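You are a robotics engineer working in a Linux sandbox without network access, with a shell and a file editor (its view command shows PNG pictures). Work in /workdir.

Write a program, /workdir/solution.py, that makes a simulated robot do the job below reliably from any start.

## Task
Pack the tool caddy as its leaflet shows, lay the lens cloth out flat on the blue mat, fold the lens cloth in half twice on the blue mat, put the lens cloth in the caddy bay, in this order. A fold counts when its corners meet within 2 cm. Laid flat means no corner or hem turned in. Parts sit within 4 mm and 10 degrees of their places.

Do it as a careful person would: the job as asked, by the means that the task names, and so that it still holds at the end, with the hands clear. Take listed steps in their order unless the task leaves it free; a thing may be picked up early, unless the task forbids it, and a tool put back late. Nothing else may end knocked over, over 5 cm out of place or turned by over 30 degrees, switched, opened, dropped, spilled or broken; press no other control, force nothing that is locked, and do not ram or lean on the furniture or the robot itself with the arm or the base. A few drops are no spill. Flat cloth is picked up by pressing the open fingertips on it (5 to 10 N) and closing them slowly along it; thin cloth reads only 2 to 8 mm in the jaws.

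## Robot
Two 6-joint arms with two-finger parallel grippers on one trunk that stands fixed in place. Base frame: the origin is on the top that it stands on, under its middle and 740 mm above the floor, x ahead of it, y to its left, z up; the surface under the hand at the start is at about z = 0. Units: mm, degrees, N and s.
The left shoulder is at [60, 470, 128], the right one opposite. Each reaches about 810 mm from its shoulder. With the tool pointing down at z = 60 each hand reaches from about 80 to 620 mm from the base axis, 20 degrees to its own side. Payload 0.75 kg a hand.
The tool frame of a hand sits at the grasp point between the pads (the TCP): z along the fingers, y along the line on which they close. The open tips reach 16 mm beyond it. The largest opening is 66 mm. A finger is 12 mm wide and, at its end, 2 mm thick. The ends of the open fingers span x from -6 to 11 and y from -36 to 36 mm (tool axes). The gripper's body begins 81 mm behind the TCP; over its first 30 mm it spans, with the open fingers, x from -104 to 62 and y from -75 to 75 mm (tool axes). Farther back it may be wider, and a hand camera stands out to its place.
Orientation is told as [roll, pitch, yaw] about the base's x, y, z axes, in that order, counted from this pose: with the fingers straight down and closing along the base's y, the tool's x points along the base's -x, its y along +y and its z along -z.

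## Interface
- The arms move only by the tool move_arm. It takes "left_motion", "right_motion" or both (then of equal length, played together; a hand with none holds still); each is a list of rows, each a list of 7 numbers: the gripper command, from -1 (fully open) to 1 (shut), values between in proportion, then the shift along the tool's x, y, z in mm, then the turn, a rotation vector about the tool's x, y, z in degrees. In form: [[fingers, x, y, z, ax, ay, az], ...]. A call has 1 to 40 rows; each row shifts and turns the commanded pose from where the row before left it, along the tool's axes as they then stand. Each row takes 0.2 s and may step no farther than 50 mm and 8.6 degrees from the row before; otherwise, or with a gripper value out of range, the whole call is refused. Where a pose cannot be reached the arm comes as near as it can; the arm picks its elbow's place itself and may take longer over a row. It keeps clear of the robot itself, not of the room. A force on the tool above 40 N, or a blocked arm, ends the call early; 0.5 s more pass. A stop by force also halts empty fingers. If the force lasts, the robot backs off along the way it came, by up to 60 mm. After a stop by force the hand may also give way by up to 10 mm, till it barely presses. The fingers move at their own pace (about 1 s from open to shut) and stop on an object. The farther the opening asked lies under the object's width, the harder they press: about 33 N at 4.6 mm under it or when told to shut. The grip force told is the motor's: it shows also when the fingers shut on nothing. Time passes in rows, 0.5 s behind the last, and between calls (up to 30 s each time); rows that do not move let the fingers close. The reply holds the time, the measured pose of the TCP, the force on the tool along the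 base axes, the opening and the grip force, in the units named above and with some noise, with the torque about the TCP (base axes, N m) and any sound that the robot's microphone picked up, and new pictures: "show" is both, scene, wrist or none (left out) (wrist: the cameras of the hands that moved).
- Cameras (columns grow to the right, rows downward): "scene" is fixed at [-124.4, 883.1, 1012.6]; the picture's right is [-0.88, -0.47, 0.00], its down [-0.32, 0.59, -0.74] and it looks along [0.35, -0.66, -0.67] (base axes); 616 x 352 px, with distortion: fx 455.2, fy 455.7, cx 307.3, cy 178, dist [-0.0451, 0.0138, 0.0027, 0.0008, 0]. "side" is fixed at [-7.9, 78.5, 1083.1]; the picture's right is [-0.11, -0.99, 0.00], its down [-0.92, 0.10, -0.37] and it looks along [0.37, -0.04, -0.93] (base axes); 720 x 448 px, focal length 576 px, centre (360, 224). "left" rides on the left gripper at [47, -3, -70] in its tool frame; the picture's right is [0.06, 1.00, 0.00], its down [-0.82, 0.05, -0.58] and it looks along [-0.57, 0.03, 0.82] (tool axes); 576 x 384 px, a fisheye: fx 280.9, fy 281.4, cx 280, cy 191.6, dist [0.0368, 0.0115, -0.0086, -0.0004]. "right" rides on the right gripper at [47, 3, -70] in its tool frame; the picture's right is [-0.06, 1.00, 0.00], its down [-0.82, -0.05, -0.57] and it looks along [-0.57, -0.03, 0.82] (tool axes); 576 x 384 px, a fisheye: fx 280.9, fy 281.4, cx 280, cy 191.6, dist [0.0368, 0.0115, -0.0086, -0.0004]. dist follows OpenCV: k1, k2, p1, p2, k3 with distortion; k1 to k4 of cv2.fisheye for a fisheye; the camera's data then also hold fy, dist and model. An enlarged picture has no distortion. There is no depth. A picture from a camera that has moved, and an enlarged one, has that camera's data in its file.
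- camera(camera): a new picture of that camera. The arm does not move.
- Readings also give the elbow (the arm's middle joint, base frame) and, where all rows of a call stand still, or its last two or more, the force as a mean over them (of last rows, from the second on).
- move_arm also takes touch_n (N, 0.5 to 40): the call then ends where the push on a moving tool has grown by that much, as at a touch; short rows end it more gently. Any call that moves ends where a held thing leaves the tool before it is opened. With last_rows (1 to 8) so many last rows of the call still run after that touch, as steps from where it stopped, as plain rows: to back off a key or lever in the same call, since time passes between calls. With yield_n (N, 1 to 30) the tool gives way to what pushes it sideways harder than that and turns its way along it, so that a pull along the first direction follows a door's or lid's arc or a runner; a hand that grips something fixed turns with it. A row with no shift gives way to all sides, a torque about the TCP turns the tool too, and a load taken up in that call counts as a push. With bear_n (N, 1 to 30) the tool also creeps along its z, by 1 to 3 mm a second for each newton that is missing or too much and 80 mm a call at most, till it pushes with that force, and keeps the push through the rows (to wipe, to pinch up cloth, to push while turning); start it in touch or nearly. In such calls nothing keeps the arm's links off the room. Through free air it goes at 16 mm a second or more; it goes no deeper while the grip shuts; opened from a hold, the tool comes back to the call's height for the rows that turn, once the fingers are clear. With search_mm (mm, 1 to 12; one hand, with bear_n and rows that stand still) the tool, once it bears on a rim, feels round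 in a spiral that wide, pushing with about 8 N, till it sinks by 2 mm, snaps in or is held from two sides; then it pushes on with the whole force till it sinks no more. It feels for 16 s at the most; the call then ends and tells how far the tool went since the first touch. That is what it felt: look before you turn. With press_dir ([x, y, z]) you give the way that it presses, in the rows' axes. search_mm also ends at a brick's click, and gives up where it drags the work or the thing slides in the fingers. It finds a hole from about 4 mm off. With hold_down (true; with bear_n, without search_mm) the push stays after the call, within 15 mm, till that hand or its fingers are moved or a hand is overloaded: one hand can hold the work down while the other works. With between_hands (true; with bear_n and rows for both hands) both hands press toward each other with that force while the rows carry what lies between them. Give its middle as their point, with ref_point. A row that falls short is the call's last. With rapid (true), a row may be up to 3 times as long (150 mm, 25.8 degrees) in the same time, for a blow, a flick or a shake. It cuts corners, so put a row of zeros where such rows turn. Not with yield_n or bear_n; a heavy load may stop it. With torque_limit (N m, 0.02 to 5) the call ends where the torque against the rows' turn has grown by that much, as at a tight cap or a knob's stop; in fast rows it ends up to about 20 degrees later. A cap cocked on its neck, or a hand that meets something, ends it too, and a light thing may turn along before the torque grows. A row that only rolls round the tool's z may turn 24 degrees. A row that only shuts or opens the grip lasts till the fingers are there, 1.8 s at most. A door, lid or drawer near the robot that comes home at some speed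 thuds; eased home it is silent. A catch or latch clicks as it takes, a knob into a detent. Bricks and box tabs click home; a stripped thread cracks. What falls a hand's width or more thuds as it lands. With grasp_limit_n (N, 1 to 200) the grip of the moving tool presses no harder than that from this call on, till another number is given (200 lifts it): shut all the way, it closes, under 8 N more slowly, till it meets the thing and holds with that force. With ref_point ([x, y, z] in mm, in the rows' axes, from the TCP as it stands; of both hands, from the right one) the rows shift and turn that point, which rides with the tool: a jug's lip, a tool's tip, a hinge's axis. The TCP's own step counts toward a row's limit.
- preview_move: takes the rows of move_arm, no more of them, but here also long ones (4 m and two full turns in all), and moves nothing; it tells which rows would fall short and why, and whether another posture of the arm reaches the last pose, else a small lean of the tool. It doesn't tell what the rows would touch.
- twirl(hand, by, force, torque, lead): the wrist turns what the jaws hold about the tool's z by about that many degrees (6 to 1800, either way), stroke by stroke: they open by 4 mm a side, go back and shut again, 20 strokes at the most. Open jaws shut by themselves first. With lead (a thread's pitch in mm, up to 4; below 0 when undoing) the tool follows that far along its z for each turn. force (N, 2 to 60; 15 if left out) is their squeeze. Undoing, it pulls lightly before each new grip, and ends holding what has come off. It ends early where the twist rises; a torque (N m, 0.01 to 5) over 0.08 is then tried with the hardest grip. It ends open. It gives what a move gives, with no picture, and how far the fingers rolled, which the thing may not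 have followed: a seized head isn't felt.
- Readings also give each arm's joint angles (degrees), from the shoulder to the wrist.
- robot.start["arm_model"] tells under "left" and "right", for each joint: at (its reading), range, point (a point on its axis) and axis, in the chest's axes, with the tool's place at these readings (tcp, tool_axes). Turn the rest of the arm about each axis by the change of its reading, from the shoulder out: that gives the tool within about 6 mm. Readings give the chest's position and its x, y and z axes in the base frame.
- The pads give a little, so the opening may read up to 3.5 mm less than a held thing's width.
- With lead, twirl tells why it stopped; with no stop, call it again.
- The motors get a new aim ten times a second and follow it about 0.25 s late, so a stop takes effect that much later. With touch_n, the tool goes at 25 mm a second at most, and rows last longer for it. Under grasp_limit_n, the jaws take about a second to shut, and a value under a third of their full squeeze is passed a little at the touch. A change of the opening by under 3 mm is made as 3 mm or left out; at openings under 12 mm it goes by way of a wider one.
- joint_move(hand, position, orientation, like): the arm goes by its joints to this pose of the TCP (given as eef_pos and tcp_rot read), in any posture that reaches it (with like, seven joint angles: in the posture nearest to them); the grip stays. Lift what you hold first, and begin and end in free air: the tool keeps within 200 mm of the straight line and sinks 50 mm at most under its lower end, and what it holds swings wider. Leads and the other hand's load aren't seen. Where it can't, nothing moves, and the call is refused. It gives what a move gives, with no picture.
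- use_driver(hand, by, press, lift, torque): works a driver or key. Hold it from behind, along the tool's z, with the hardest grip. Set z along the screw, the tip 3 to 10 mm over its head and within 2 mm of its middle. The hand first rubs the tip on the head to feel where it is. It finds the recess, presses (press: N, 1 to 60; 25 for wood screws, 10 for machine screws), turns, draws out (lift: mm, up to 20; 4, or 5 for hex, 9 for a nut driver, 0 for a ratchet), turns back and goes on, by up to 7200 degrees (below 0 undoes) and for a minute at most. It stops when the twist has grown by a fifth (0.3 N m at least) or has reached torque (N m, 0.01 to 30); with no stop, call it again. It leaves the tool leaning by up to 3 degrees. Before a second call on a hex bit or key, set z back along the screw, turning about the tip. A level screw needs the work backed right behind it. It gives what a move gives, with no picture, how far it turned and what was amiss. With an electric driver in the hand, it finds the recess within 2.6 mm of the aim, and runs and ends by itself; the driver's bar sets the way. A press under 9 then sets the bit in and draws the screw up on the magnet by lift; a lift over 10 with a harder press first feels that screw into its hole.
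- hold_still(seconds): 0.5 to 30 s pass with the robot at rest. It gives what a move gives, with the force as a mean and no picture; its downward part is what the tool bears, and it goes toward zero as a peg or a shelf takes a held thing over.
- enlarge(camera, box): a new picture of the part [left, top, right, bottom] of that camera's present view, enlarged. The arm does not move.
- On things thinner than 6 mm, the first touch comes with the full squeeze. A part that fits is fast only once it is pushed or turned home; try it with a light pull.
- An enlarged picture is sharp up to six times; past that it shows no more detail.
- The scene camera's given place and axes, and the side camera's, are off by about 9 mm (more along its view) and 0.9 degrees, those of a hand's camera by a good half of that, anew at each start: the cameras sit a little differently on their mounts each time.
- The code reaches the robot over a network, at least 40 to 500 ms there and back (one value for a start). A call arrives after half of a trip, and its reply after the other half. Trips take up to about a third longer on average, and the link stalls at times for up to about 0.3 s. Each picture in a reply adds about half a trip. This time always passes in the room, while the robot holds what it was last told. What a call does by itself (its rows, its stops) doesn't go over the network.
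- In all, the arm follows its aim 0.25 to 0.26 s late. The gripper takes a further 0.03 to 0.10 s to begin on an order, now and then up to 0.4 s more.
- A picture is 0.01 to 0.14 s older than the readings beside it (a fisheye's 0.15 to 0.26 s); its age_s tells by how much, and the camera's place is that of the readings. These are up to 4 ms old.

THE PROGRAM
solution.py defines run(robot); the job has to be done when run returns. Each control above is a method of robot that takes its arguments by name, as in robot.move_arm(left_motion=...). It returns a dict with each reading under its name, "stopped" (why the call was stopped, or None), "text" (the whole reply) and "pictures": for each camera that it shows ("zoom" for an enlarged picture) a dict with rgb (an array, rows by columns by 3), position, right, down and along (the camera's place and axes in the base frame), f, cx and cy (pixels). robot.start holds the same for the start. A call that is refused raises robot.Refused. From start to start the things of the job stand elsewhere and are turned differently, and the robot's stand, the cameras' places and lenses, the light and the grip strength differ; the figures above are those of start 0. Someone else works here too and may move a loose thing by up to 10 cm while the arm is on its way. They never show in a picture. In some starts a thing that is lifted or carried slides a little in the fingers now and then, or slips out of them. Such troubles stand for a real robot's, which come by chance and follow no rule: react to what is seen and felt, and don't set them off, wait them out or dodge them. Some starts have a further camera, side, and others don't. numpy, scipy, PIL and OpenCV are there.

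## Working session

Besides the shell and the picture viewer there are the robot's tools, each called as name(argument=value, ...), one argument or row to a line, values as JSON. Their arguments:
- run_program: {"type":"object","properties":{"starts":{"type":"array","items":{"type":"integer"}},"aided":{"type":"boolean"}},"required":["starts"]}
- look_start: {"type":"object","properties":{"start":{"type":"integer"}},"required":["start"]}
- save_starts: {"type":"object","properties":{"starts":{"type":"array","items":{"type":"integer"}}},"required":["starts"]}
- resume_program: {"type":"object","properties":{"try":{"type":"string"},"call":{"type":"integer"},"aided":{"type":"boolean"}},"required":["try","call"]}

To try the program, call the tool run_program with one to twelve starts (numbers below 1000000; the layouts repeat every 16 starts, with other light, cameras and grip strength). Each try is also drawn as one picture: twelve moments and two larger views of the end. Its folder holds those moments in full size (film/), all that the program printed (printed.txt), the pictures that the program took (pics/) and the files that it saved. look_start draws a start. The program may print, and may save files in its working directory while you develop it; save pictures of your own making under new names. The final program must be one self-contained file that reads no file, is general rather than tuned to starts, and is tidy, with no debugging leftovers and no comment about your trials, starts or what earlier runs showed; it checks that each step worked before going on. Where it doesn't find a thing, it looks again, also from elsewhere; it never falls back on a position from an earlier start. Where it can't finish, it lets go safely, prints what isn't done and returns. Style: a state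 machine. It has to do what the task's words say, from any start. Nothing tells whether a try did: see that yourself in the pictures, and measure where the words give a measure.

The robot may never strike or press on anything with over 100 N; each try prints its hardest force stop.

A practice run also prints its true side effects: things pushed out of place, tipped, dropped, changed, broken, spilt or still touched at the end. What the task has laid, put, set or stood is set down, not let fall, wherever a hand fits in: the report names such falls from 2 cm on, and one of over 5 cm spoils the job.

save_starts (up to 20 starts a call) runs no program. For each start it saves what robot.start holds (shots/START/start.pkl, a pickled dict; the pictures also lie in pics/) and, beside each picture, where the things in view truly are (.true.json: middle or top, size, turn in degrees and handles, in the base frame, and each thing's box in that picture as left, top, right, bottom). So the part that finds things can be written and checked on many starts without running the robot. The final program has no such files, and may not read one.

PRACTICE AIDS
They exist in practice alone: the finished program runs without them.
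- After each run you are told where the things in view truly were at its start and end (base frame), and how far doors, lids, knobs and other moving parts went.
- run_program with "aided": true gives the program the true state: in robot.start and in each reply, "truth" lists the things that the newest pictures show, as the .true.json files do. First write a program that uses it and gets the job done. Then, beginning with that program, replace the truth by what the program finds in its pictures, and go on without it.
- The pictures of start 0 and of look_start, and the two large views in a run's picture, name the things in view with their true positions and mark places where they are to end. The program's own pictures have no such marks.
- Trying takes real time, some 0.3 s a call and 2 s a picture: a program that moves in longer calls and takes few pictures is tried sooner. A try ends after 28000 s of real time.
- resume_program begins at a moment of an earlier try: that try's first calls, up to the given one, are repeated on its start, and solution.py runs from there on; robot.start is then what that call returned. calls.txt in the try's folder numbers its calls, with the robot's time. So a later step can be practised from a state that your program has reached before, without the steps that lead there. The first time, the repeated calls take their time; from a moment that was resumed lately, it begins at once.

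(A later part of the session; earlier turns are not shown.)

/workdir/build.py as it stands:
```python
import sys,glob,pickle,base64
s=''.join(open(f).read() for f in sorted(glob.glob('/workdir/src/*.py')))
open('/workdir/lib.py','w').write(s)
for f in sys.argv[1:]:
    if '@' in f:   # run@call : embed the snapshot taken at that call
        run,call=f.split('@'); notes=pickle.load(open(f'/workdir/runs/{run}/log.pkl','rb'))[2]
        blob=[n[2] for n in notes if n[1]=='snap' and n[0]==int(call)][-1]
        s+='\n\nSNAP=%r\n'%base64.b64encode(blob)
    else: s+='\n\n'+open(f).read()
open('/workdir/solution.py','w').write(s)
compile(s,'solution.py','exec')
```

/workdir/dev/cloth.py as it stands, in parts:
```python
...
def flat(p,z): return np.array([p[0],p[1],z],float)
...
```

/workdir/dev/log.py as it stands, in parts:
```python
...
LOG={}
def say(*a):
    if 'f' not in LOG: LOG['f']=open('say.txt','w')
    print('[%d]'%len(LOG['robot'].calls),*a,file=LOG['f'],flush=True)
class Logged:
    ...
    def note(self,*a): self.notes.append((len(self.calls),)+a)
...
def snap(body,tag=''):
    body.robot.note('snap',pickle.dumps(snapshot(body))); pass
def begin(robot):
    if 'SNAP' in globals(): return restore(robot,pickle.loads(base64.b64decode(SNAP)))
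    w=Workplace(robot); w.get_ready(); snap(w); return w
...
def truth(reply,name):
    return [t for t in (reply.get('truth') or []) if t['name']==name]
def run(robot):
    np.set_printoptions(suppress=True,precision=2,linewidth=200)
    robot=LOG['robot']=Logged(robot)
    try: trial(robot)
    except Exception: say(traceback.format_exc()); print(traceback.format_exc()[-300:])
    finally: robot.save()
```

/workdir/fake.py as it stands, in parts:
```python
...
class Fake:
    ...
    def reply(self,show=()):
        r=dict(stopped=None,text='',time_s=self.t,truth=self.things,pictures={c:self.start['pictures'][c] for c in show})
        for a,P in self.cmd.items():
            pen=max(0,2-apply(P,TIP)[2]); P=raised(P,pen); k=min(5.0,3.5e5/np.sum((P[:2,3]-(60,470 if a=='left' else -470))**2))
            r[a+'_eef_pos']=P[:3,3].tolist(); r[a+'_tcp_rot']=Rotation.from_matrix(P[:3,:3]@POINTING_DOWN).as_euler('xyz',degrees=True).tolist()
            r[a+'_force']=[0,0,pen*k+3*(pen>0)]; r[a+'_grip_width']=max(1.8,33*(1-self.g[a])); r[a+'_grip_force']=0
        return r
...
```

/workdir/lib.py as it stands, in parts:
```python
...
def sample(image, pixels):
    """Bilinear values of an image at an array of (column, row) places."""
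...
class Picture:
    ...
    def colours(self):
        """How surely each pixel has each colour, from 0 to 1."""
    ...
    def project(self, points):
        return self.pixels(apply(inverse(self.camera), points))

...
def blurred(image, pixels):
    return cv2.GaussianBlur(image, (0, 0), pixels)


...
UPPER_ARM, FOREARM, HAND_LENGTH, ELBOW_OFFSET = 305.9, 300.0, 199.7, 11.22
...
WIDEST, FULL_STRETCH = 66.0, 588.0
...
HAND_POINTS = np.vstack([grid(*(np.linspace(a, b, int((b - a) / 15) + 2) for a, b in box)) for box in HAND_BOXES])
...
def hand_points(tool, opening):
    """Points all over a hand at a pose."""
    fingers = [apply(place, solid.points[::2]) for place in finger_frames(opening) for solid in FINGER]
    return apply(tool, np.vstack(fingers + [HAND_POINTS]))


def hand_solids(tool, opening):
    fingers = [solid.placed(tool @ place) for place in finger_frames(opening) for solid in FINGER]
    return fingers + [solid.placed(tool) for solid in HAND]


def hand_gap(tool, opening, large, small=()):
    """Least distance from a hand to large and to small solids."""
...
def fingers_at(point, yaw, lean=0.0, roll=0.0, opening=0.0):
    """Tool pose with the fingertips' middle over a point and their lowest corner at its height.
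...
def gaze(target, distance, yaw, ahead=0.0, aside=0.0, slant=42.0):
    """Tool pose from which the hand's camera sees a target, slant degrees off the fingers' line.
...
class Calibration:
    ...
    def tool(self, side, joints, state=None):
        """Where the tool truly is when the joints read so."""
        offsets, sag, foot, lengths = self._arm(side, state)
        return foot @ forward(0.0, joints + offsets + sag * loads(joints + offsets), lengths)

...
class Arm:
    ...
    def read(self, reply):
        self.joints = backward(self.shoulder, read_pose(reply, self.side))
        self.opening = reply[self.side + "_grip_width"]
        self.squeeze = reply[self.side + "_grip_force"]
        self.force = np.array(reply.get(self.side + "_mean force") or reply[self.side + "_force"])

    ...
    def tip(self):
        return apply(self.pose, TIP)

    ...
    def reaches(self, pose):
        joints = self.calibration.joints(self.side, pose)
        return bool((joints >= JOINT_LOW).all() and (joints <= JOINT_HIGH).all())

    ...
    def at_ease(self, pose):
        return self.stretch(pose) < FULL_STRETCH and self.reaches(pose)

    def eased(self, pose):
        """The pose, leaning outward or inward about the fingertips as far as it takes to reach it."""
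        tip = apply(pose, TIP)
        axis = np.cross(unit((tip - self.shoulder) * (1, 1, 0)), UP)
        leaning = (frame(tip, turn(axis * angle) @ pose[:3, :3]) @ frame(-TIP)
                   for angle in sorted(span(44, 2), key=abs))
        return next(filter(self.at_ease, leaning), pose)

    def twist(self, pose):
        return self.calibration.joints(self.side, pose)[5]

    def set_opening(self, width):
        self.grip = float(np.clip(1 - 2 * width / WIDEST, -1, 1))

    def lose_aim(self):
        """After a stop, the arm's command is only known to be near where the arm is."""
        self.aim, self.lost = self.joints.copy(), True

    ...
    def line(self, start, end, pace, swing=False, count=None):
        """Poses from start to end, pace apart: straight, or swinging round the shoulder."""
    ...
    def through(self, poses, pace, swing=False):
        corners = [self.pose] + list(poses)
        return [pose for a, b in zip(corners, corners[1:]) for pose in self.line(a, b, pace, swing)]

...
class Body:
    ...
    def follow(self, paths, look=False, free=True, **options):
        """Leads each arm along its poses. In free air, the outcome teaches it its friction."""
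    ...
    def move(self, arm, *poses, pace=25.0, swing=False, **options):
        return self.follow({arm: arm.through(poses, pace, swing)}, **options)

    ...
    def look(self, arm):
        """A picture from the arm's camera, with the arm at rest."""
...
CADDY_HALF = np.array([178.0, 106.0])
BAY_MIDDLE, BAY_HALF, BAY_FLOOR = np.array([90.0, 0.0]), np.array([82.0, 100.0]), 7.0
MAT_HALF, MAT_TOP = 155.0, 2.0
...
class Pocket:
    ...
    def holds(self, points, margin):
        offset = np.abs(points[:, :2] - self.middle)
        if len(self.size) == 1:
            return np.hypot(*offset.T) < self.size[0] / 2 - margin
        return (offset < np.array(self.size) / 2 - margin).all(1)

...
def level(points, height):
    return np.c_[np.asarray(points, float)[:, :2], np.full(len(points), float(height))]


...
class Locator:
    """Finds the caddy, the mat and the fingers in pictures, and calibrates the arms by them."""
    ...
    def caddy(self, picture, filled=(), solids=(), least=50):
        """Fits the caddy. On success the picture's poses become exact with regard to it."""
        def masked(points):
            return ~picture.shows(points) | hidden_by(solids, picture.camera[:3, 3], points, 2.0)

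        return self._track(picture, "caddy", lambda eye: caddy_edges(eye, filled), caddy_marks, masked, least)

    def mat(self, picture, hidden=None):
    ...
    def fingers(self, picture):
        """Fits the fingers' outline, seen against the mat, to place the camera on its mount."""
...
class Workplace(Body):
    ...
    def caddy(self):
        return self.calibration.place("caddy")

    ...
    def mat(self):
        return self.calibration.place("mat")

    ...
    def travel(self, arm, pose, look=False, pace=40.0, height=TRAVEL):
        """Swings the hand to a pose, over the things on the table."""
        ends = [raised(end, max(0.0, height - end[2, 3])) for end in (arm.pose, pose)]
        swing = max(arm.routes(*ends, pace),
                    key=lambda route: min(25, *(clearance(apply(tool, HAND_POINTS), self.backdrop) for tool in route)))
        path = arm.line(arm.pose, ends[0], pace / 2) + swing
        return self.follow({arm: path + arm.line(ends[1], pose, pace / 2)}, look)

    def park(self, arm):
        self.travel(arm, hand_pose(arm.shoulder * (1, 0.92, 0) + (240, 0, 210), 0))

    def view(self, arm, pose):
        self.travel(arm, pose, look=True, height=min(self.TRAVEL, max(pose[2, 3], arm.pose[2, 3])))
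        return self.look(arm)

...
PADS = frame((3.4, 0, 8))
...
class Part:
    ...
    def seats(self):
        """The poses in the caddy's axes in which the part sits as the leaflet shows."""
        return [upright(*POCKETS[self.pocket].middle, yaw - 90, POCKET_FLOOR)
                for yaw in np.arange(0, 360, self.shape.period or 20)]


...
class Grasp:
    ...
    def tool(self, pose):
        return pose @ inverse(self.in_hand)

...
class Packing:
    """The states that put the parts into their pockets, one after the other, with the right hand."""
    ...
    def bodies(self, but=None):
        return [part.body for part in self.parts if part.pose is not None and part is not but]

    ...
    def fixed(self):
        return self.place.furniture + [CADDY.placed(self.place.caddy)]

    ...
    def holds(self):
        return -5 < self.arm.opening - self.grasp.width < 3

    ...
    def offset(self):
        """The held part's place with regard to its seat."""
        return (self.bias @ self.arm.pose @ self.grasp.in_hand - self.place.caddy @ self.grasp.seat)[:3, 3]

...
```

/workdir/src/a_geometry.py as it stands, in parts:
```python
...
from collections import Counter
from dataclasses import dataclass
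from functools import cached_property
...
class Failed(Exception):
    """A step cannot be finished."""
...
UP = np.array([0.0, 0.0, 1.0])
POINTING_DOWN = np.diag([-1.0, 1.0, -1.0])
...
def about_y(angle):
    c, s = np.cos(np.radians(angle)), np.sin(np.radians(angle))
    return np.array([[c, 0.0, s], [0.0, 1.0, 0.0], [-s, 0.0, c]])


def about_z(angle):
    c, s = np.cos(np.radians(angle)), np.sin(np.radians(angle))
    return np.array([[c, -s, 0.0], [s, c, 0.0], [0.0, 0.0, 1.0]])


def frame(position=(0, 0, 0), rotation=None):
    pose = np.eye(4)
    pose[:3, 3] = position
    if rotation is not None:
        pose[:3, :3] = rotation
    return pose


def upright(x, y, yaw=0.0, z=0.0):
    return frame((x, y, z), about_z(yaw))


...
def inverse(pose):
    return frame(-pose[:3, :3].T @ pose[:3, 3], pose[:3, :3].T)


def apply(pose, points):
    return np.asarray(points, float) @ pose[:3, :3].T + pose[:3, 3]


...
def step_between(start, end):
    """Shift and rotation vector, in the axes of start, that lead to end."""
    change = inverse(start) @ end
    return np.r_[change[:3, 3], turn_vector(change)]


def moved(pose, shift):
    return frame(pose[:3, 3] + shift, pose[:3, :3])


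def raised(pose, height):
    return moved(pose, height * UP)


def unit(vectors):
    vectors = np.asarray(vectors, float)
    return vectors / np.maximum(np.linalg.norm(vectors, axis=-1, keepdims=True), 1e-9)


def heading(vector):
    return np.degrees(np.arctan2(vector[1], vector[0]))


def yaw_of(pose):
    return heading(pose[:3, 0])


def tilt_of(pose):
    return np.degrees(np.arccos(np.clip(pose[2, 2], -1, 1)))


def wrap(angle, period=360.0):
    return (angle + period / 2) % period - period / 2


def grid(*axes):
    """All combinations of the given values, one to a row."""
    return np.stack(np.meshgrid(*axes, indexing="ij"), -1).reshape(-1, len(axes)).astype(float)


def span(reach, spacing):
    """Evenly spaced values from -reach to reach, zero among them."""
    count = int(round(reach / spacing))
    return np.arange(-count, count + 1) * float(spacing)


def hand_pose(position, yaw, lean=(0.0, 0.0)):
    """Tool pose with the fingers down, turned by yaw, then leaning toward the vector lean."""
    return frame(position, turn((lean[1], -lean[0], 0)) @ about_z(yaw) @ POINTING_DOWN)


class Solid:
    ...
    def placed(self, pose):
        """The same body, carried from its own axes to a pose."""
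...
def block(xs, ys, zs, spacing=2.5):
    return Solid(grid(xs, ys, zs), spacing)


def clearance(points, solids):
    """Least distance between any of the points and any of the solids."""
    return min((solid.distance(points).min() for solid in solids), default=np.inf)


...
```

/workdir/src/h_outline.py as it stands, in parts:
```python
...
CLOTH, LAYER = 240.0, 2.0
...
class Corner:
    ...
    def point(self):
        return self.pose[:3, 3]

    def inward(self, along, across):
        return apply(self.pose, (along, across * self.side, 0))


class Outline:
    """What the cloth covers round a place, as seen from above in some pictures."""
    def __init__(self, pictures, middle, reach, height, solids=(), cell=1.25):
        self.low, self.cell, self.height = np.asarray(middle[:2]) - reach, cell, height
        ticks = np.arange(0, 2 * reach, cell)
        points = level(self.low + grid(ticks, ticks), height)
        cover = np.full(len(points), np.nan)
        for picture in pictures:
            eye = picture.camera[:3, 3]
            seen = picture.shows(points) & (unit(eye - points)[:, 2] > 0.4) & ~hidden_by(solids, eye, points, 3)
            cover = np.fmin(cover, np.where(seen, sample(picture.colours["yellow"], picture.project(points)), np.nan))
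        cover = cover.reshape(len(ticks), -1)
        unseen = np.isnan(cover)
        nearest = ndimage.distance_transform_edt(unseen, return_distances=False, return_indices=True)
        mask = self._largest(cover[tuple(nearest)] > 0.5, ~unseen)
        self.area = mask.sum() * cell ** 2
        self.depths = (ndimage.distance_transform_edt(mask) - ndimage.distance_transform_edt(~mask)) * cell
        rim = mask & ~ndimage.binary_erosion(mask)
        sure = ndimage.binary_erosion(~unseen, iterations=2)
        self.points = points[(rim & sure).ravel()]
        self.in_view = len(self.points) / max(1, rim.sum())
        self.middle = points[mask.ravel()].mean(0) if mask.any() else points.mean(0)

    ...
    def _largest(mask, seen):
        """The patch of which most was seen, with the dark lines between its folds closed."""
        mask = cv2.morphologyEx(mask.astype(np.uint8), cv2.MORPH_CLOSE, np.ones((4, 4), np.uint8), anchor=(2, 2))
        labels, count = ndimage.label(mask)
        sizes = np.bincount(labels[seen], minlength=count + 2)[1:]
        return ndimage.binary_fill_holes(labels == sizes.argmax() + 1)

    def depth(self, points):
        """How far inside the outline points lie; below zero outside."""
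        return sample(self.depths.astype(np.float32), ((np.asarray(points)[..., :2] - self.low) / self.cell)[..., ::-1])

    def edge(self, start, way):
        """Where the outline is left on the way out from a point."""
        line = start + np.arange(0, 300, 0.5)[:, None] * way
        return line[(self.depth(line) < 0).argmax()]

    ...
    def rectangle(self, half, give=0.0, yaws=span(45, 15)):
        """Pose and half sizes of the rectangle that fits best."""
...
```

```bash
cd /workdir; python3 - <<'E'
import re
s=open('src/h_outline.py').read()
s=s.replace("np.ones((4, 4), np.uint8), anchor=(2, 2))","np.ones((5, 5), np.uint8))")
s=s.replace("self.depths = (ndimage.distance_transform_edt(mask) - ndimage.distance_transform_edt(~mask)) * cell",
"depths = ndimage.distance_transform_edt(mask) - ndimage.distance_transform_edt(~mask)\n        self.depths = (depths * cell).astype(np.float32)")
s=s.replace("sample(self.depths.astype(np.float32), ","sample(self.depths, ")
s+='''
    def shift_from(self, earlier, near):
        """How far the outline near a point lies from an earlier one; None if the two do not match."""
        points = self.points[np.linalg.norm((self.points - near)[:, :2], axis=1) < 55]
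        if len(points) < 25:
            return None
        shifts = level(grid(span(14, 0.7), span(14, 0.7)), 0)
        misfits = np.minimum(np.abs(earlier.depth(points - shifts[:, None]) - earlier.cell), 5).mean(1)
        best = (misfits + 0.05 * np.linalg.norm(shifts, axis=1)).argmin()
        return shifts[best] if misfits[best] < 3 else None
'''
open('src/h_outline.py','w').write(s)
E
cat > src/i_hands.py <<'E'


# ---------------------------------------------------------------- handling the cloth

def along(angle):
    """Level unit vector of a heading."""
    return about_z(angle)[:, 0]


def at_height(point, height):
    return np.array([point[0], point[1], height], float)


@dataclass
class Station:
    """A place for the middle of the fingertips, and the height of their lowest corner."""

    point: np.ndarray
    way: float                  # heading of the line on which the fingers close
    roll: float = 0.0           # of the fingers toward that heading
    opening: float = 0.0
    firm: bool = False          # the hand may not tilt any further to get there
    most_lean: float = 90.0


@dataclass
class Hold:
    """How a hand holds the cloth: to which side of the closing line its camera looks, and its lean that way."""

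    arm: Arm
    side: int
    lean: float

    def pose(self, station):
        yaw = station.way + 90 * self.side
        outward = unit(((station.point - self.arm.shoulder) @ about_z(yaw))[:2])
        lean = np.clip(self.lean, -station.most_lean, station.most_lean)
        for extra in range(0, 1 if station.firm else 41, 2):
            pose = fingers_at(station.point, yaw, lean + 0.6 * extra * outward[0],
                              extra * outward[1] - self.side * station.roll, station.opening)
            if self.arm.at_ease(pose):
                break
        return pose


@dataclass
class Pinch:
    """The inner finger presses on the cloth and stays; the outer one sweeps the cloth up against it."""

    anchor: np.ndarray          # under the inner finger, at the height of the outer one
    way: float                  # heading from the outer finger to the inner one
    width: float
    depth: float                # of the anchor from the cloth's edge
    stack: float = 0.0          # how much higher the inner finger lies

    def station(self, share=0.0, lift=0.0):
        """The fingers when they have closed by a share of the way."""
        width = self.width * (1 - share)
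        slope = min(self.stack / max(width, 0.1), 0.36)
        middle = self.anchor - along(self.way) * width / 2 * np.sqrt(1 - slope ** 2)
        return Station(middle + lift * UP, self.way, np.degrees(np.arcsin(slope)), width, firm=True)

    @property
    def stations(self):
        return [self.station(), self.station(1.0), self.station(lift=HOVER)]

    def deeper(self, by):
        return replace(self, anchor=self.anchor + by * along(self.way), width=self.width + by, depth=self.depth + by)


HOVER = 45.0


def arm_gap(first, second):
    """Least distance between two arms, each given as (arm, tool pose, opening)."""
    forearms = []
    for arm, pose, _ in (first, second):
        joints = arm.calibration.joints(arm.side, pose)
        way = (about_z(joints[0]) @ about_y(joints[1] + joints[2]))[:, 2]
        forearms.append(pose[:3, 3] - HAND_LENGTH * pose[:3, 2] - np.linspace(0, FOREARM, 11)[:, None] * way)
    solids = [hand_solids(pose, opening) for _, pose, opening in (first, second)]
    return min(clearance(hand_points(*first[1:]), solids[1]), clearance(forearms[0], solids[1]) - 32,
               clearance(forearms[1], solids[0]) - 32,
               np.linalg.norm(forearms[0][:, None] - forearms[1], axis=2).min() - 64)


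class Hands:
    """Plans and plays what one hand, or both together, do with the cloth.

    A track is a list of stations; the tracks of both hands are equally long.
    """

    def __init__(self, place, large, small):
        self.place, self.large, self.small = place, large, small
        self.holds = {}

    def _options(self, arm, track):
        """The holds with which an arm reaches all of a track, with their cost and poses."""
        for side, lean in itertools.product((1, -1), span(40, 4)):
            hold, poses = Hold(arm, side, lean), []
            for station in track:
                poses.append(hold.pose(station))
                if not arm.at_ease(poses[-1]):
                    break
            else:
                twists = [arm.twist(pose) for pose in poses]
                if np.abs(twists).max() < 163 and np.abs(np.diff(twists)).max() < 100:
                    yield lean ** 2 + max(180 - tilt_of(pose) for pose in poses) ** 2 / 2 + abs(twists[0]), hold, poses

    def _room(self, track, poses):
        return min(min(hand_gap(pose, station.opening, self.large, self.small) + 6,
                       apply(pose, HAND_POINTS)[:, 2].min() - 4) for station, pose in zip(track, poses))

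    def plan(self, *choices):
        """Chooses the easiest holds for any of some sets of tracks, and tells for which; None if there are none."""
        plans = [(sum(option[0] for option in options), number, options) for number, tracks in enumerate(choices)
                 for options in itertools.product(*(self._options(*item) for item in tracks.items()))]
        plans.sort(key=lambda plan: plan[0])
        room = {}
        for margin in (18, 12, 7):
            for _, number, options in plans:
                tracks = choices[number]
                for _, hold, poses in options:
                    if id(hold) not in room:
                        room[id(hold)] = self._room(tracks[hold.arm], poses)
                if min(room[id(hold)] for _, hold, _ in options) < margin:
                    continue
                moments = zip(*([(hold.arm, pose, station.opening) for station, pose in zip(tracks[hold.arm], poses)]
                                for _, hold, poses in options))
                if len(options) == 1 or all(arm_gap(*moment) > margin for moment in moments):
                    self.holds = {hold.arm: hold for _, hold, _ in options}
                    return number
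        return None

    def lead(self, tracks, pace=18.0, sunk=None, **options):
        """Leads the hands along their tracks, each sunk by some depth if they press."""
        paths = {arm: [arm.pose] for arm in tracks}
        grips = {arm: [arm.grip] for arm in tracks}
        for stations in zip(*tracks.values()):
            goals = {arm: (raised(self.holds[arm].pose(station), -sunk[arm] if sunk else 0),
                           1 - 2 * station.opening / WIDEST) for arm, station in zip(tracks, stations)}
            count = 1 if sunk else max(max(len(arm.line(paths[arm][-1], pose, pace)), int(abs(grip - grips[arm][-1]) / 0.4))
                                       for arm, (pose, grip) in goals.items())
            for arm, (pose, grip) in goals.items():
                paths[arm] += arm.line(paths[arm][-1], pose, pace, count=count)
                grips[arm] += np.linspace(grips[arm][-1], grip, count + 1)[1:].tolist()
        return self.place.follow({arm: path[1:] for arm, path in paths.items()}, free=not sunk,
                                 grips={arm: values[1:] for arm, values in grips.items()}, **options)

    def reach(self, stations):
        """Brings the hands to stations above the cloth, and gives the picture of each."""
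        for arm, station in stations.items():
            pose = self.holds[arm].pose(station)
            arm.set_opening(station.opening)
            if np.linalg.norm(step_between(arm.pose, pose)) > 100:
                back = unit((arm.shoulder - station.point) * (1, 1, 0)) * 50 * (len(stations) > 1)
                self.place.travel(arm, arm.eased(moved(pose, back + 50 * UP)))
        self.lead({arm: [station] for arm, station in stations.items()}, 25, look=True)
        return {arm: self.place.look(arm) for arm in stations}

    def press(self, stations, sunk=None):
        """Presses the fingertips on the cloth. Gives how far below it each hand is sent for that."""
        if sunk is None:
            sunk = {arm: 4 / arm.stiffness for arm in stations}
            self.lead({arm: [replace(station, point=station.point + 5 * UP)] for arm, station in stations.items()}, 10)
        for _ in range(5):
            self.lead({arm: [station] for arm, station in stations.items()}, sunk=sunk)
            amiss = [arm for arm in stations if not 8 < arm.force[2] < 22]
            if not amiss:
                break
            for arm in amiss:
                sunk[arm] += np.clip((12 - arm.force[2]) / arm.stiffness, -4, 4)
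        return sunk

    def pinch(self, pinches):
        """Gathers the cloth between the fingers and lifts it a little."""
        sunk = self.press({arm: pinch.station() for arm, pinch in pinches.items()})
        sunk = {arm: depth + 4 / arm.stiffness for arm, depth in sunk.items()}
        shares = np.linspace(0, 1, int(max(pinch.width for pinch in pinches.values()) / 5.3) + 1)
        closed = {arm: pinch.station(1.0) for arm, pinch in pinches.items()}
        if not self.lead({arm: [pinch.station(share) for share in shares] for arm, pinch in pinches.items()}, sunk=sunk):
            self.press(closed, sunk)
        self.lead({arm: [pinch.station(1.0, 16)] for arm, pinch in pinches.items()}, 8, look=True)

    @property
    def holding(self):
        """The hands that have cloth between their shut fingers."""
        return [arm for arm in self.holds if arm.grip > 0.9 and 0.9 < arm.opening < 6]

    def turn_out(self, ends, height, hem):
        """Tracks on which the fingers open, and the rear one strokes the turned-back hem out flat."""
        return {arm: [replace(end, point=at_height(end.point + shift * along(end.way), z), opening=WIDEST, roll=6)
                      for shift, z in ((-6, end.point[2]), (-6, height), (hem[arm] + WIDEST / 2 + 5, height),
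                                       (hem[arm] + WIDEST / 2, HOVER))]
                for arm, end in ends.items()}

    def withdraw(self):
        """Lifts the hands and takes them apart."""
        paths = {}
        for arm in self.holds:
            up = arm.eased(raised(arm.pose, max(10.0, 120 - arm.pose[2, 3])))
            back = arm.eased(moved(up, unit((arm.shoulder - up[:3, 3]) * (1, 1, 0)) * 50 + 20 * UP))
            paths[arm] = arm.line(arm.pose, up, 0, count=4) + arm.line(up, back, 0, count=2)
        self.place.follow(paths)
E
cat > src/j_cloth.py <<'E'


# ---------------------------------------------------------------- the cloth

def joined(*parts):
    """Tracks made of the given pieces, one after the other."""
    return {arm: [station for part in parts for station in part[arm]] for arm in parts[0]}


def last(tracks):
    return {arm: track[-1] for arm, track in tracks.items()}


def corner_pinch(outline, point, way, side, floor):
    """The pinch nearest to a corner at which both fingertips come down on the cloth."""
    offsets = grid(np.arange(5, 60, 2), np.arange(11, 60, 2))
    outer = apply(upright(*point[:2], way, floor), level(offsets * (1, side), 0))
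    amiss = np.maximum(3.5 - outline.depth(outer), 0) + np.maximum(7 - outline.depth(outer + 32 * along(way)), 0)
    best = (offsets.sum(1) + 20 * amiss).argmin()
    return Pinch(outer[best] + 32 * along(way), way, 32.0, offsets[best, 0] + 32)


class Cloth:
    """The states that lay the cloth out on the mat, fold it twice, and put it in the bay."""

    NEAR_HEM, RIGHT_HEM, FOLDED_HEM = -142.0, -135.0, -25.0     # places on the mat
    HANGING = np.array([145.0, 250.0])      # x and z of the hands while the cloth hangs clear of the caddy
    OVERSHOOT = 6.0

    def __init__(self, place, packing):
        self.place, self.packing = place, packing
        self.left, self.right = place.left, place.right
        self.hands = self.outline = self.pinches = None
        self.tries = Counter()

    def attempt(self, what, most, complaint):
        self.tries[what] += 1
        if self.tries[what] > most:
            raise Failed(complaint)

    def on_mat(self, x, y, z=MAT_TOP):
        return apply(self.place.mat, (x, y, z))

    @property
    def ahead(self):
        """Heading of the mat's sides that run away from the robot."""
        return yaw_of(self.place.mat)

    # ------------------------------------------------------------ looking

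    def trace(self, pictures, middle, reach, height, cell=1.25):
        solids = [self.packing.fixed[-1]] + self.packing.bodies() if height < BAY_FLOOR else self.packing.bodies()
        return Outline(pictures, middle, reach, height, solids, cell)

    def overview(self, middle, height, size=CLOTH):
        """Looks at the cloth from above with the nearer hand, until all of its outline has been seen."""
        place = self.place
        on_mat = middle[1] > place.caddy[1, 3] + CADDY_HALF[1]
        arm, other = (self.left, self.right) if on_mat else (self.right, self.left)
        if abs(other.tip[1] - middle[1]) < 300:
            place.travel(other, hand_pose((260, middle[1] + np.sign(other.shoulder[1]) * 340, 190), 0))
        arm.set_opening(WIDEST)
        pictures = []
        for distance, ahead in ((170 + size, -28), (130 + size, -18), (80 + size, -8), (50 + size, 6)):
            poses = [gaze(middle, distance, self.ahead + yaw, ahead, slant=30) for yaw in (0, 90, -90, 180)]
            for pose in sorted(poses, key=lambda pose: abs(arm.twist(pose) - arm.joints[5])):
                if not arm.reaches(pose) or hand_gap(pose, WIDEST, place.furniture) < 20:
                    continue
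                picture = place.view(arm, pose)
                if on_mat:
                    yellow = blurred(picture.colours["yellow"], 3)
                    place.locator.mat(picture, lambda points: sample(yellow, picture.project(points)) > 0.05)
                pictures.append(picture)
                self.outline = self.trace(pictures, middle, size / 2 + 110, height)
                if self.outline.in_view > 0.98 and self.outline.area > 4000:
                    return self.outline
        if not pictures or self.outline.area < 4000:
            raise Failed("the cloth is not where it was put")
        return self.outline

    # ------------------------------------------------------------ taking hold

    def take(self):
        """Makes the pinches, each a little deeper if it misses. Tells whether all hands hold the cloth."""
        hands = self.hands
        for number in range(3):
            empty = {arm: pinch for arm, pinch in self.pinches.items() if arm not in hands.holding}
            if not empty:
                break
            pictures = hands.reach({arm: pinch.station(lift=HOVER) for arm, pinch in empty.items()})
            for arm, pinch in empty.items():
                close = self.trace([pictures[arm]], pinch.anchor, 90, self.outline.height)
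                shift = close.shift_from(self.outline, pinch.station().point)
                if shift is not None and not number:
                    pinch.anchor = pinch.anchor + shift
                empty[arm] = self.pinches[arm] = pinch.deeper(6 * (number > 0))
            hands.pinch(empty)
        return len(hands.holding) == len(self.pinches)

    def put_back(self):
        """Lets the cloth go where it was taken."""
        self.hands.lead({arm: [pinch.station(1.0, 6), pinch.station(0.0, 6), pinch.station(0.0, HOVER)]
                         for arm, pinch in self.pinches.items()}, 12)
        self.hands.withdraw()

    @property
    def hems(self):
        return {arm: pinch.depth for arm, pinch in self.pinches.items()}

    @property
    def pinching(self):
        return {arm: pinch.stations for arm, pinch in self.pinches.items()}

    # ------------------------------------------------------------ laying out

    def find(self):
        """Looks over the table for the cloth."""
        place = self.place
        beside_mat = block((-200, 200), (MAT_HALF + 15, 500), (0, 12), 500).placed(place.mat)
        self.hands = Hands(place, self.packing.fixed + [beside_mat], self.packing.bodies())
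        self.right.set_opening(WIDEST)
        pictures = []
        for (x, y), yaw, ahead in self.packing.SURVEY[2:]:
            pictures.append(place.view(self.right, gaze((x, y, 0), 330, yaw, ahead)))
            outline = self.trace(pictures, (350, place.right_edge + 350), 420, LAYER, cell=4.0)
            if outline.area > 12000 and outline.in_view > 0.6:
                self.overview(outline.middle, LAYER)
                return self.fetch
        raise Failed("the cloth was not found")

    def fetch(self):
        """Slides the near left corner along the table until the left hand reaches it. That opens the near hem."""
        self.attempt("fetch", 3, "the cloth could not be brought within reach of both hands")
        place, hands, arm = self.place, self.hands, self.right
        corner = self.outline.corner(0, -1)
        way, start = yaw_of(corner.pose), at_height(corner.inward(24, 22), LAYER)
        pivot = corner.inward(CLOTH, 0)
        gate = apply(place.caddy, (-CADDY_HALF[0], -CADDY_HALF[1], 0))
        goal = at_height((gate[0] - 24, self.left.shoulder[1] - 700), LAYER)
        points = [pivot + about_z(-angle) @ (start - pivot) for angle in (0, 12, 24, 36)]
        points = [point for point in points if point[1] < gate[1] - 70] or [start]
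        points += [at_height((goal[0], min(goal[1] - 20, gate[1] - 15)), LAYER), goal]
        track = [Station(point, way + 45 - 10 * (number > 1), opening=36, firm=True) for number, point in enumerate(points)]
        if hands.plan({arm: track}) is None:
            raise Failed("the cloth's corner is out of reach")
        hands.reach({arm: replace(track[0], point=start + HOVER * UP)})
        hands.lead({arm: [replace(track[0], point=start + 2 * UP)]}, 10)
        path = arm.through([hands.holds[arm].pose(station) for station in track[1:]], 9)
        place.follow({arm: [arm.pose] * 6 + path}, free=False, look=True, bear_n=4, press_dir=(-arm.pose[2, :3]).tolist())
        arm.lose_aim()
        place.move(arm, raised(arm.pose, HOVER), pace=10, free=False)
        self.overview(goal + (70, -90, 0), LAYER)
        return self.lift if self.outline.corner(0, -1).point[1] > goal[1] - 30 else self.fetch

    def laying(self, gap):
        """Tracks that hang the cloth in front of the mat, and tracks that then lay it over onto the mat."""
        hang, lay = {}, {}
        for arm, pinch in self.pinches.items():
            across = self.RIGHT_HEM + CLOTH / 2 + np.sign(arm.shoulder[1]) * gap / 2
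            end = self.on_mat(self.NEAR_HEM + CLOTH - pinch.depth, across)
            x, z = self.HANGING
            steps_on = ((x, z), (x + 50, z - 45), (x + 140, 140), (end[0] - 68, 70), (end[0] - 25, 28), (end[0], 10))
            track = [Station(np.array([x, end[1], z]), self.ahead, most_lean=14) for x, z in steps_on]
            hang[arm], lay[arm] = track[:1], track[1:]
        return hang, lay

    def lift(self):
        """Takes the near hem by its corners and lets the cloth hang."""
        self.attempt("lift", 5, "the cloth could not be laid out flat")
        hands, outline = self.hands, self.outline
        corners = {self.left: outline.corner(self.ahead, -1), self.right: outline.corner(self.ahead, 1)}
        way = heading(corners[self.left].point - corners[self.right].point) - 90
        floor = outline.height - LAYER / 2
        self.pinches = {arm: corner_pinch(outline, corner.point, way, corner.side, floor) for arm, corner in corners.items()}
        left, right = (pinch.anchor for pinch in self.pinches.values())
        gap = min(np.linalg.norm(left - right), CLOTH - 22) - 4
        rising = {arm: [Station(at_height(pinch.anchor, 80), way)] for arm, pinch in self.pinches.items()}
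        for arm in rising:
            y = (left[1] + right[1] + np.sign(arm.shoulder[1]) * gap) / 2
            y += np.clip(self.left.shoulder[1] - 600 - left[1], 0, 100)
            rising[arm].append(Station(np.array([self.HANGING[0] + 15, y, self.HANGING[1]]), self.ahead, most_lean=14))
        hang, lay = self.laying(gap)
        if hands.plan(joined(self.pinching, rising, hang, lay, hands.turn_out(last(lay), 5.0, self.hems))) is None:
            raise Failed("the cloth's corners are out of reach")
        if not self.take():
            self.put_back()
            self.overview(outline.middle, outline.height)
            return self.lift
        hands.lead(joined(rising, hang), 26)
        return self.lay

    def lay(self):
        """Draws the held hem straight, and lays the cloth over onto the mat."""
        hands = self.hands
        wanted = gap = np.linalg.norm(self.left.tip - self.right.tip)
        while wanted < CLOTH - 14 and wanted - gap < 4:
            wanted += 8
            hands.lead(self.laying(wanted)[0], sunk={arm: 0 for arm in self.pinches})
            gap = np.linalg.norm(self.left.tip - self.right.tip)
        hang, lay = self.laying(min(gap - 3, CLOTH - 20))
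        hands.lead(joined(hang, lay), 22, look=True)
        hands.lead(hands.turn_out(last(lay), MAT_TOP + LAYER + 1.0, self.hems), 11, look=True)
        hands.withdraw()
        return self.inspect

    def inspect(self):
        """Checks that the cloth lies flat: it covers its whole square, right into the corners."""
        outline = self.overview(self.on_mat(self.NEAR_HEM + CLOTH / 2, self.RIGHT_HEM + CLOTH / 2), MAT_TOP + LAYER / 2)
        square, _ = outline.rectangle((CLOTH / 2, CLOTH / 2))
        rim, _ = rectangle((CLOTH / 2, CLOTH / 2), 4.0)
        self.lacking = -outline.depth(apply(square, level(rim, 0))).min()
        return self.fold_once if self.lacking < 12 and outline.area > 0.95 * CLOTH ** 2 else self.lift

    # ------------------------------------------------------------ folding

    def first_fold(self, pinches, free):
        """Tracks that lay the pinched corners onto the free ones, and the stroke that ends them."""
        tracks = {}
        for arm, pinch in pinches.items():
            end = free[arm].inward(pinch.depth - 2, 11)
            way = yaw_of(free[arm].pose) + 180
            tracks[arm] = [Station(at_height(end - back * along(way), z), way)
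                           for back, z in ((88, 85), (55, 62), (18, 27), (0, 11))]
        return tracks, self.hands.turn_out(last(tracks), MAT_TOP + 2 * LAYER + 1.5,
                                           {arm: pinch.depth for arm, pinch in pinches.items()})

    def fold_once(self):
        """Takes the right hem by its corners, draws the cloth toward the caddy, and folds it over to the left."""
        self.attempt("fold once", 4, "the cloth could not be folded")
        hands, outline = self.hands, self.outline
        way = yaw_of(outline.rectangle((CLOTH / 2, CLOTH / 2))[0]) + 90
        choices = []
        for arms in itertools.permutations((self.left, self.right)):
            pinches, free, pull = {}, {}, {}
            for arm, side in zip(arms, (-1, 1)):
                pinch = pinches[arm] = corner_pinch(outline, outline.corner(way, side).point, way, side, MAT_TOP)
                corner = outline.corner(way + 180, -side)
                drag = along(way) * ((self.on_mat(0, self.FOLDED_HEM) - corner.point) @ along(self.ahead + 90))
                free[arm] = replace(corner, pose=upright(*(corner.point + drag)[:2], way + 180, MAT_TOP))
                places = (pinch.anchor + 8 * along(way), 50), (pinch.anchor - 10 * along(way), 85), \
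                    (pinch.anchor + drag + 40 * along(way), 90)
                pull[arm] = [Station(at_height(point, z), way) for point, z in places]
            tracks = joined({arm: pinch.stations for arm, pinch in pinches.items()}, pull, *self.first_fold(pinches, free))
            choices.append((tracks, pinches, free, pull))
        number = hands.plan(*(choice[0] for choice in choices))
        if number is None:
            return self.lift
        _, self.pinches, free, pull = choices[number]
        if not self.take():
            self.put_back()
            return self.inspect
        hands.lead(pull, look=True)
        for arm, corner in free.items():
            seen = self.trace([self.place.look(arm)], corner.point, 100, outline.height).corner(way + 180, corner.side, corner.point)
            free[arm] = seen or corner
        hem = heading(np.subtract(*(corner.point for corner in free.values())))
        for corner in free.values():
            corner.pose = upright(*corner.point[:2], way + 180 + wrap(hem + 90 - way, 180), MAT_TOP)
        self.free = free
        fold, stroke = self.first_fold(self.pinches, free)
        hands.lead(fold, look=True)
        hands.lead(stroke, 11, look=True)
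        hands.withdraw()
        return self.check_first_fold

    def check_first_fold(self):
        outline = self.overview(self.on_mat(self.NEAR_HEM + CLOTH / 2, self.FOLDED_HEM - CLOTH / 4), MAT_TOP + LAYER)
        self.shape = outline.rectangle((CLOTH / 2, CLOTH / 4), give=10)
        return self.fold_twice

    def fold_twice(self):
        """Takes both layers at the far end and folds them over to the near end."""
        self.attempt("fold twice", 4, "the cloth could not be folded a second time")
        hands, outline = self.hands, self.outline
        strip, half = self.shape
        ahead, way = strip[:3, 0], yaw_of(strip) + 180
        skew = max(0.0, 2 * half[0] - CLOTH)
        self.pinches, arcs = {}, {}
        for arm, side in ((self.left, 1), (self.right, -1)):
            across = side * strip[:3, 1]
            inner = [outline.edge(apply(strip, (x, 0, 0)), across) - 12 * across for x in (half[0] - 25, 25 - half[0])]
            far, near = outline.edge(inner[0], ahead), outline.edge(inner[1], -ahead)
            depth = 30 + skew * (side > 0)
            pinch = self.pinches[arm] = Pinch(at_height(far - depth * ahead, MAT_TOP), way, depth + 12, depth, 3.0)
            end = near + (depth - 3 - self.OVERSHOOT) * ahead
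            length = np.linalg.norm(end - pinch.anchor)
            arcs[arm] = [Station(at_height(pinch.anchor + share * (end - pinch.anchor), rise * length + z), way, 10)
                         for share, rise, z in ((0.12, 0.16, 10), (0.35, 0.36, 8), (0.5, 0.42, 8), (0.65, 0.34, 8),
                                                (0.88, 0.12, 15), (1.0, 0.0, 15))]
        stroke = hands.turn_out(last(arcs), MAT_TOP + 4 * LAYER + 1.5, self.hems)
        if hands.plan(joined(self.pinching, arcs, stroke)) is None:
            raise Failed("the folded cloth's far end is out of reach")
        if not self.take():
            self.put_back()
            return self.check_first_fold
        hands.lead({arm: arc[:3] for arm, arc in arcs.items()}, 16, look=True)
        hands.lead({arm: arc[3:] for arm, arc in arcs.items()}, 16, look=True)
        hands.lead(stroke, 11, look=True)
        hands.withdraw()
        return self.check_second_fold

    def check_second_fold(self):
        middle = self.on_mat(self.NEAR_HEM + CLOTH / 4, self.FOLDED_HEM - CLOTH / 4)
        self.shape = self.overview(middle, MAT_TOP + 2 * LAYER, CLOTH / 2).rectangle((CLOTH / 4, CLOTH / 4), give=10)
        return self.stow

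    # ------------------------------------------------------------ putting away

    def stow(self):
        """Takes the packet by its last fold, which holds all layers, and draws it over the caddy's wall into the bay."""
        self.attempt("stow", 4, "the cloth could not be put in the bay")
        place, hands, arm = self.place, self.hands, self.right
        packet, _ = self.shape
        way = yaw_of(packet) + 180
        spine = self.outline.edge(packet[:3, 3], packet[:3, 0])
        pinch = Pinch(at_height(spine + 16 * along(way), MAT_TOP), way, 28.0, 16.0, 5.5)
        self.pinches = {arm: pinch}
        wall = apply(place.caddy, (BAY_MIDDLE[0], CADDY_HALF[1], 0))
        end = apply(place.caddy, (BAY_MIDDLE[0], -52, 0))
        route = ((pinch.anchor + (45, -3, 0), 5, 22), (pinch.anchor + (90, -20, 0), 25, 28), (wall + (-15, 35, 0), 55, 45),
                 (wall + (5, -10, 0), 80, 52), (wall + (5, -60, 0), 95, 48), (end + (0, 35, 0), 100, 34), (end, 100, 18))
        drag = {arm: [Station(at_height(point, z), way - turned, 18, most_lean=0) for point, turned, z in route]}
        letting_go = {arm: [replace(drag[arm][-1], opening=26), replace(drag[arm][-1], point=at_height(end, 70), opening=26)]}
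        if hands.plan(joined(self.pinching, drag)) is None:
            raise Failed("the folded cloth is out of reach")
        place.park(self.left)
        if not self.take():
            self.put_back()
            return self.check_second_fold
        hands.lead(drag, 15, look=True)
        hands.lead(letting_go, 15)
        hands.withdraw()
        return self.check_bay

    def check_bay(self):
        self.overview(apply(self.place.caddy, (*BAY_MIDDLE, 0)), BAY_FLOOR + 2 * LAYER, CLOTH / 2)
        self.place.park(self.right)
        return None
E
sed -i 's/^from dataclasses import dataclass/from dataclasses import dataclass, replace/' src/a_geometry.py; python3 build.py
```

```text
(no output)
```

```bash
cd /workdir; cat > dev/full.py <<'E'
def spy(cls,name,show):
    f=getattr(cls,name)
    def g(self,*a,**k):
        r=f(self,*a,**k)
        try: show(self,r,*a)
        except Exception: say('spy',name,traceback.format_exc()[-200:])
        return r
    g.__name__=name; setattr(cls,name,g)
def ints(v): return ','.join('%d'%round(x) for x in np.ravel(v))
def true_cloth(w):
    for name,kw,r in LOG['robot'].calls[::-1][:3]:
        c=truth(r,'lens cloth')
        if c:
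            maty=round((w.mat[1,3]-40)/50)*50+40; C=apply(w.mat@inverse(upright(370,maty)),np.array(c[0]['own_corners'],float))
            return C,c[0]['lies_open'],c[0]['top_z']
def cloth_line(w):
    t=true_cloth(w); return '' if t is None else ' '.join(ints(p) for p in t[0])+' open %.2f top %d'%t[1:]
def held_line(p,r,picture):
    g=p.grasp; say('    held in_hand',(inverse(PADS)@g.in_hand)[:3,3].round(1),g.in_hand[:3,2].round(3),'open',p.arm.opening,'off',p.offset.round(1))
    LOG['robot'].note('held',p.part.pocket,picture.tool,picture.camera,g.in_hand.copy())
spy(Packing,'see_held',held_line)
spy(Packing,'see_caddy',lambda p,r,*a:say('    caddy',r and (r.matches,round(r.share,2),r.change.round(1)),'bias',((p.bias@p.arm.pose)-p.arm.pose)[:3,3].round(1)))
spy(Packing,'observe',lambda p,r,*a:say('    seen',r,' '.join('%.2f'%q.score for q in p.loose)))
spy(Body,'settle',lambda b,r,arm,pose:say('    settle',r,(arm.pose-pose)[:3,3].round(1),step_between(arm.pose,pose)[3:].round(1)))
spy(Cloth,'overview',lambda c,o,*a:(say('  overview area %.3f in view %.2f'%(o.area/CLOTH**2,o.in_view),'| true',cloth_line(c.place)),LOG['robot'].note('outline',o.points.astype(np.float32),true_cloth(c.place))))
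spy(Outline,'shift_from',lambda o,r,*a:say('    shift',r if r is None else r[:2].round(1)))
spy(Hands,'plan',lambda h,r,*a:say('  plan',r,r is not None and [(x.arm.side[0],x.side,int(x.lean)) for x in h.holds.values()]))
spy(Hands,'press',lambda h,r,st,*a:say('    press',*['%s d%.1f F%.0f off %s'%(a.side[0],r[a],a.force[2],ints((a.pose-h.holds[a].pose(s))[:3,3])) for a,s in st.items()]))
spy(Hands,'pinch',lambda h,r,ps:say('    pinch',*['%s at %s G%d o%.1f'%(a.side[0],ints(p.anchor),p.depth,a.opening) for a,p in ps.items()]))
def lead_line(h,r,tracks,*a):
    if 'pictures' in h.place.reply and h.place.reply['pictures'] or len(next(iter(tracks.values())))==1 and next(iter(tracks.values()))[0].point[2]>200:
        say('    lead',*['%s %s o%.1f F%s'%(a.side[0],ints(a.tip),a.opening,ints(a.force)) for a in tracks],'|',cloth_line(h.place) if h.place.reply['pictures'] else '')
spy(Hands,'lead',lead_line)
def drive(w,p,c,state):
    while state:
        name=state.__name__; owner=state.__self__; t0=time.process_time()
        if owner is c or name=='choose': w.robot.note('state',name); snap(w)
        if owner is c: say('>>',name)
        try: state=state()
        except Failed as e:
            say('FAILED',e); print('FAILED',e)
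            if owner is c: break
            w.grip([w.right],WIDEST); w.park(w.right); state=c.find; continue
        g=p.grasp; extra=''
        if owner is p:
            if name in('choose','approach') and g and p.part and p.part.pose is not None:
                T=g.tool(p.part.pose); extra=f'at {p.part.pose[:3,3].round(1)} yaw {yaw_of(T@frame(rotation=POINTING_DOWN)):.0f} lean {180-tilt_of(T):.0f} open {g.opening:.0f}'
            if name in('align','insert','sink'): extra=f'off {p.offset.round(1)} F {p.arm.force}'
            if name=='press_home': extra=f'proud {p.proud:.1f}'
            say(name,p.part and p.part.pocket,extra,'t=%d cpu=%.1f'%(w.reply['time_s'],time.process_time()-t0))
        else:
            if name=='inspect': extra='lacking %.1f'%c.lacking
            if name in('check_first_fold','check_second_fold'): extra='shape %s %.1f %s'%(ints(c.shape[0][:2,3]),yaw_of(c.shape[0]),(2*c.shape[1]).round(1))
            say('<<',name,extra,'t=%d cpu=%.1f'%(w.reply['time_s'],time.process_time()-t0))
            if name in globals().get('STOP',()): break
    print({k if isinstance(k,str) else k[0]+'*':v for k,v in (p.tries+c.tries).items() if v>1},int(w.reply['time_s']))
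def setup(robot):
    w=begin(robot); p=Packing(w,None); c=Cloth(w,p); p.then=c.find
    if 'FROM' in globals():
        for part in p.parts: part.packed,part.pose=True,w.caddy@part.seats()[0]
        c.hands=Hands(w,p.fixed+[block((-200,200),(MAT_HALF+15,500),(0,12),500).placed(w.mat)],p.bodies())
    return w,p,c
def trial(robot):
    w,p,c=setup(robot); state=p.survey
    if 'FROM' in globals():
        state=getattr(c,FROM)
        if FROM=='lift': c.overview(c.on_mat(-20,-15),3)
    drive(w,p,c,state)
E
cat > dryc.py <<'E'
"""dry run of the cloth states with a scripted outline"""
from fake import *
import fake,os,time
def room(w):
    w.backdrop=[s.placed(w.caddy) for s in (S.LEAFLET,S.WALL)]; w.right_edge=w.caddy[1,3]-470; return w
S.begin=lambda robot:room(fake.begin(robot)); S.Logged.save=lambda s:0; S.FROM='find'; S.Locator.mat=lambda *a:None
class Flat:
    def __init__(self,poly):
        self.camera=frame((300,0,1e5)); im=np.zeros((2000,2000),np.float32); cv2.fillPoly(im,[np.round(np.array(poly)[:,:2]+1000).astype(np.int32)],1); self.colours={'yellow':im}
    def shows(self,p): return np.ones(len(p),bool)
    def project(self,p): return p[:,:2]+1000
def box(x0,x1,y0,y1): return [(x0,y0),(x1,y0),(x1,y1),(x0,y1)]
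def trace(c,pictures,middle,reach,height,cell=1.25):
    import inspect
    names=[f.function for f in inspect.stack()]; m=c.place.mat[1,3]; x=370+c.NEAR_HEM
    C=[t for t in c.place.robot.start['truth'] if t['name']=='lens cloth'][0]['own_corners']
    if 'find' in names or 'fetch' in names and 'take' not in names and c.right.tip[1]<-300 and not getattr(c,'slid',0): poly=C
    elif 'fetch' in names or 'lift' in names and c.tries['lift']==1: c.slid=1; poly=[(165,-208),(185,-447),(380,-400),(390,-340)]
    elif 'inspect' in names or 'lift' in names or 'fold_once' in names and 'take' in names: poly=box(x,x+240,m+c.RIGHT_HEM,m+c.RIGHT_HEM+240)
    elif 'fold_once' in names: poly=box(x,x+240,m-200,m+c.FOLDED_HEM)
    elif 'check_first_fold' in names or 'fold_twice' in names: poly=box(x,x+242,m+c.FOLDED_HEM-119,m+c.FOLDED_HEM)
    elif 'check_bay' in names: poly=box(420,540,m-340,m-220)
    else: poly=box(x,x+120,m+c.FOLDED_HEM-119,m+c.FOLDED_HEM)
    if 'fetch' in names: c.slid=1
    return S.Outline([Flat(poly)],middle,reach,height,(),cell)
S.Cloth.trace=trace
fetch=S.Cloth.fetch
def fetch2(c): c.slid=1; return fetch(c)
fetch2.__name__='fetch'; S.Cloth.fetch=fetch2
for s in map(int,sys.argv[1:]):
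    print('=====',s); S.LOG['f']=open(f'tmp/dry{s}.txt','w'); S.run(Fake(s))
E
python3 build.py dev/log.py dev/full.py && time python3 dryc.py 1 3 0; for s in 1 3 0; do echo == $s; grep -E "plan|<<|FAIL|Error|line" tmp/dry$s.txt | cut -c1-150; done
```

```text
===== 1
FAILED the cloth's corner is out of reach
{} 8
===== 3
FAILED the cloth's corner is out of reach
{} 7
===== 0
FAILED the cloth's corners are out of reach
{} 34
== 1
[2] << find  t=8 cpu=0.1
[2]   plan None False
[2] FAILED the cloth's corner is out of reach
== 3
[2] << find  t=7 cpu=0.1
[2]   plan None False
[2] FAILED the cloth's corner is out of reach
== 0
[2] << find  t=9 cpu=0.1
[2]   plan 0 [('r', -1, -20)]
[9] << fetch  t=34 cpu=0.4
[9]   plan None False
[9] FAILED the cloth's corners are out of reach
real	0m2.296s
user	0m2.309s
sys	0m0.103s
```

```bash
cd /workdir; cat >> dev/full.py <<'E'
def why(h,r,*choices):
    if r is not None: return
    for tracks in choices:
        for arm,track in tracks.items():
            for side in (1,-1):
                out=[]
                for st in track:
                    ok=[(lean,Hold(arm,side,lean).pose(st)) for lean in span(40,4)]; ok=[(l,P) for l,P in ok if arm.at_ease(P) and abs(arm.twist(P))<163]
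                    good=[l for l,P in ok if h._room([st],[P])>7]
                    out.append('%d..%d'%(min(good),max(good)) if good else 'room' if ok else 'reach')
                say('  why',arm.side,side,' '.join(out))
            say('  why pts',' '.join(ints(st.point) for st in track))
spy(Hands,'plan',why)
E
python3 build.py dev/log.py dev/full.py && python3 dryc.py 1 3 0; for s in 1 3 0; do echo == $s; grep -E "why" tmp/dry$s.txt | cut -c1-250; done
```

```text
===== 1
FAILED the cloth's corner is out of reach
{} 8
===== 3
FAILED the cloth's corner is out of reach
{} 7
===== 0
FAILED the cloth's corners are out of reach
{} 34
== 1
[2]   why right 1 room room 0..36 -36..40 -36..40 -36..-24
[2]   why right -1 -36..16 -36..8 -36..4 -36..40 -28..40 28..40
[2]   why pts 206,-557,2 203,-511,2 209,-467,2 225,-424,2 190,-311,2 190,-230,2
== 3
[2]   why right 1 4..12 -12..28 -36..40 -36..40 -36..40 -36..-16
[2]   why right -1 -36..16 -36..16 -36..40 -36..40 -32..40 24..40
[2]   why pts 232,-504,2 226,-459,2 229,-413,2 242,-370,2 190,-261,2 190,-230,2
== 0
[9]   why left 1 reach reach reach reach reach -40..40 -40..40 -40..40 -40..40 -40..40 -40..40 -40..40 -40..40 -40..40 -40..40
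[9]   why left -1 reach reach reach 24..40 12..40 -40..40 -40..40 -40..40 -40..40 -40..40 -40..40 -40..40 -40..40 -40..40 -40..40
[9]   why pts 190,-241,1 206,-240,1 190,-241,46 206,-240,80 160,-142,250 145,269,250 195,269,205 285,269,140 363,269,70 406,269,28 431,269,10 425,269,10 425,269,5 506,269,5 501,269,45
[9]   why right 1 -36..40 -36..40 -40..40 -40..40 -40..40 -4..40 -8..40 -12..40 -8..40 -8..40 -4..40 -8..40 -8..40 4..40 8..40
[9]   why right -1 -36..40 -36..40 -40..40 -40..40 -40..40 reach reach -40..40 -40..12 -40..8 -40..8 -40..12 -40..12 -40..-4 -40..-4
[9]   why pts 206,-432,1 222,-431,1 206,-432,46 222,-431,80 160,-329,250 145,81,250 195,81,205 285,81,140 363,81,70 406,81,28 431,81,10 425,81,10 425,81,5 506,81,5 501,81,45
```

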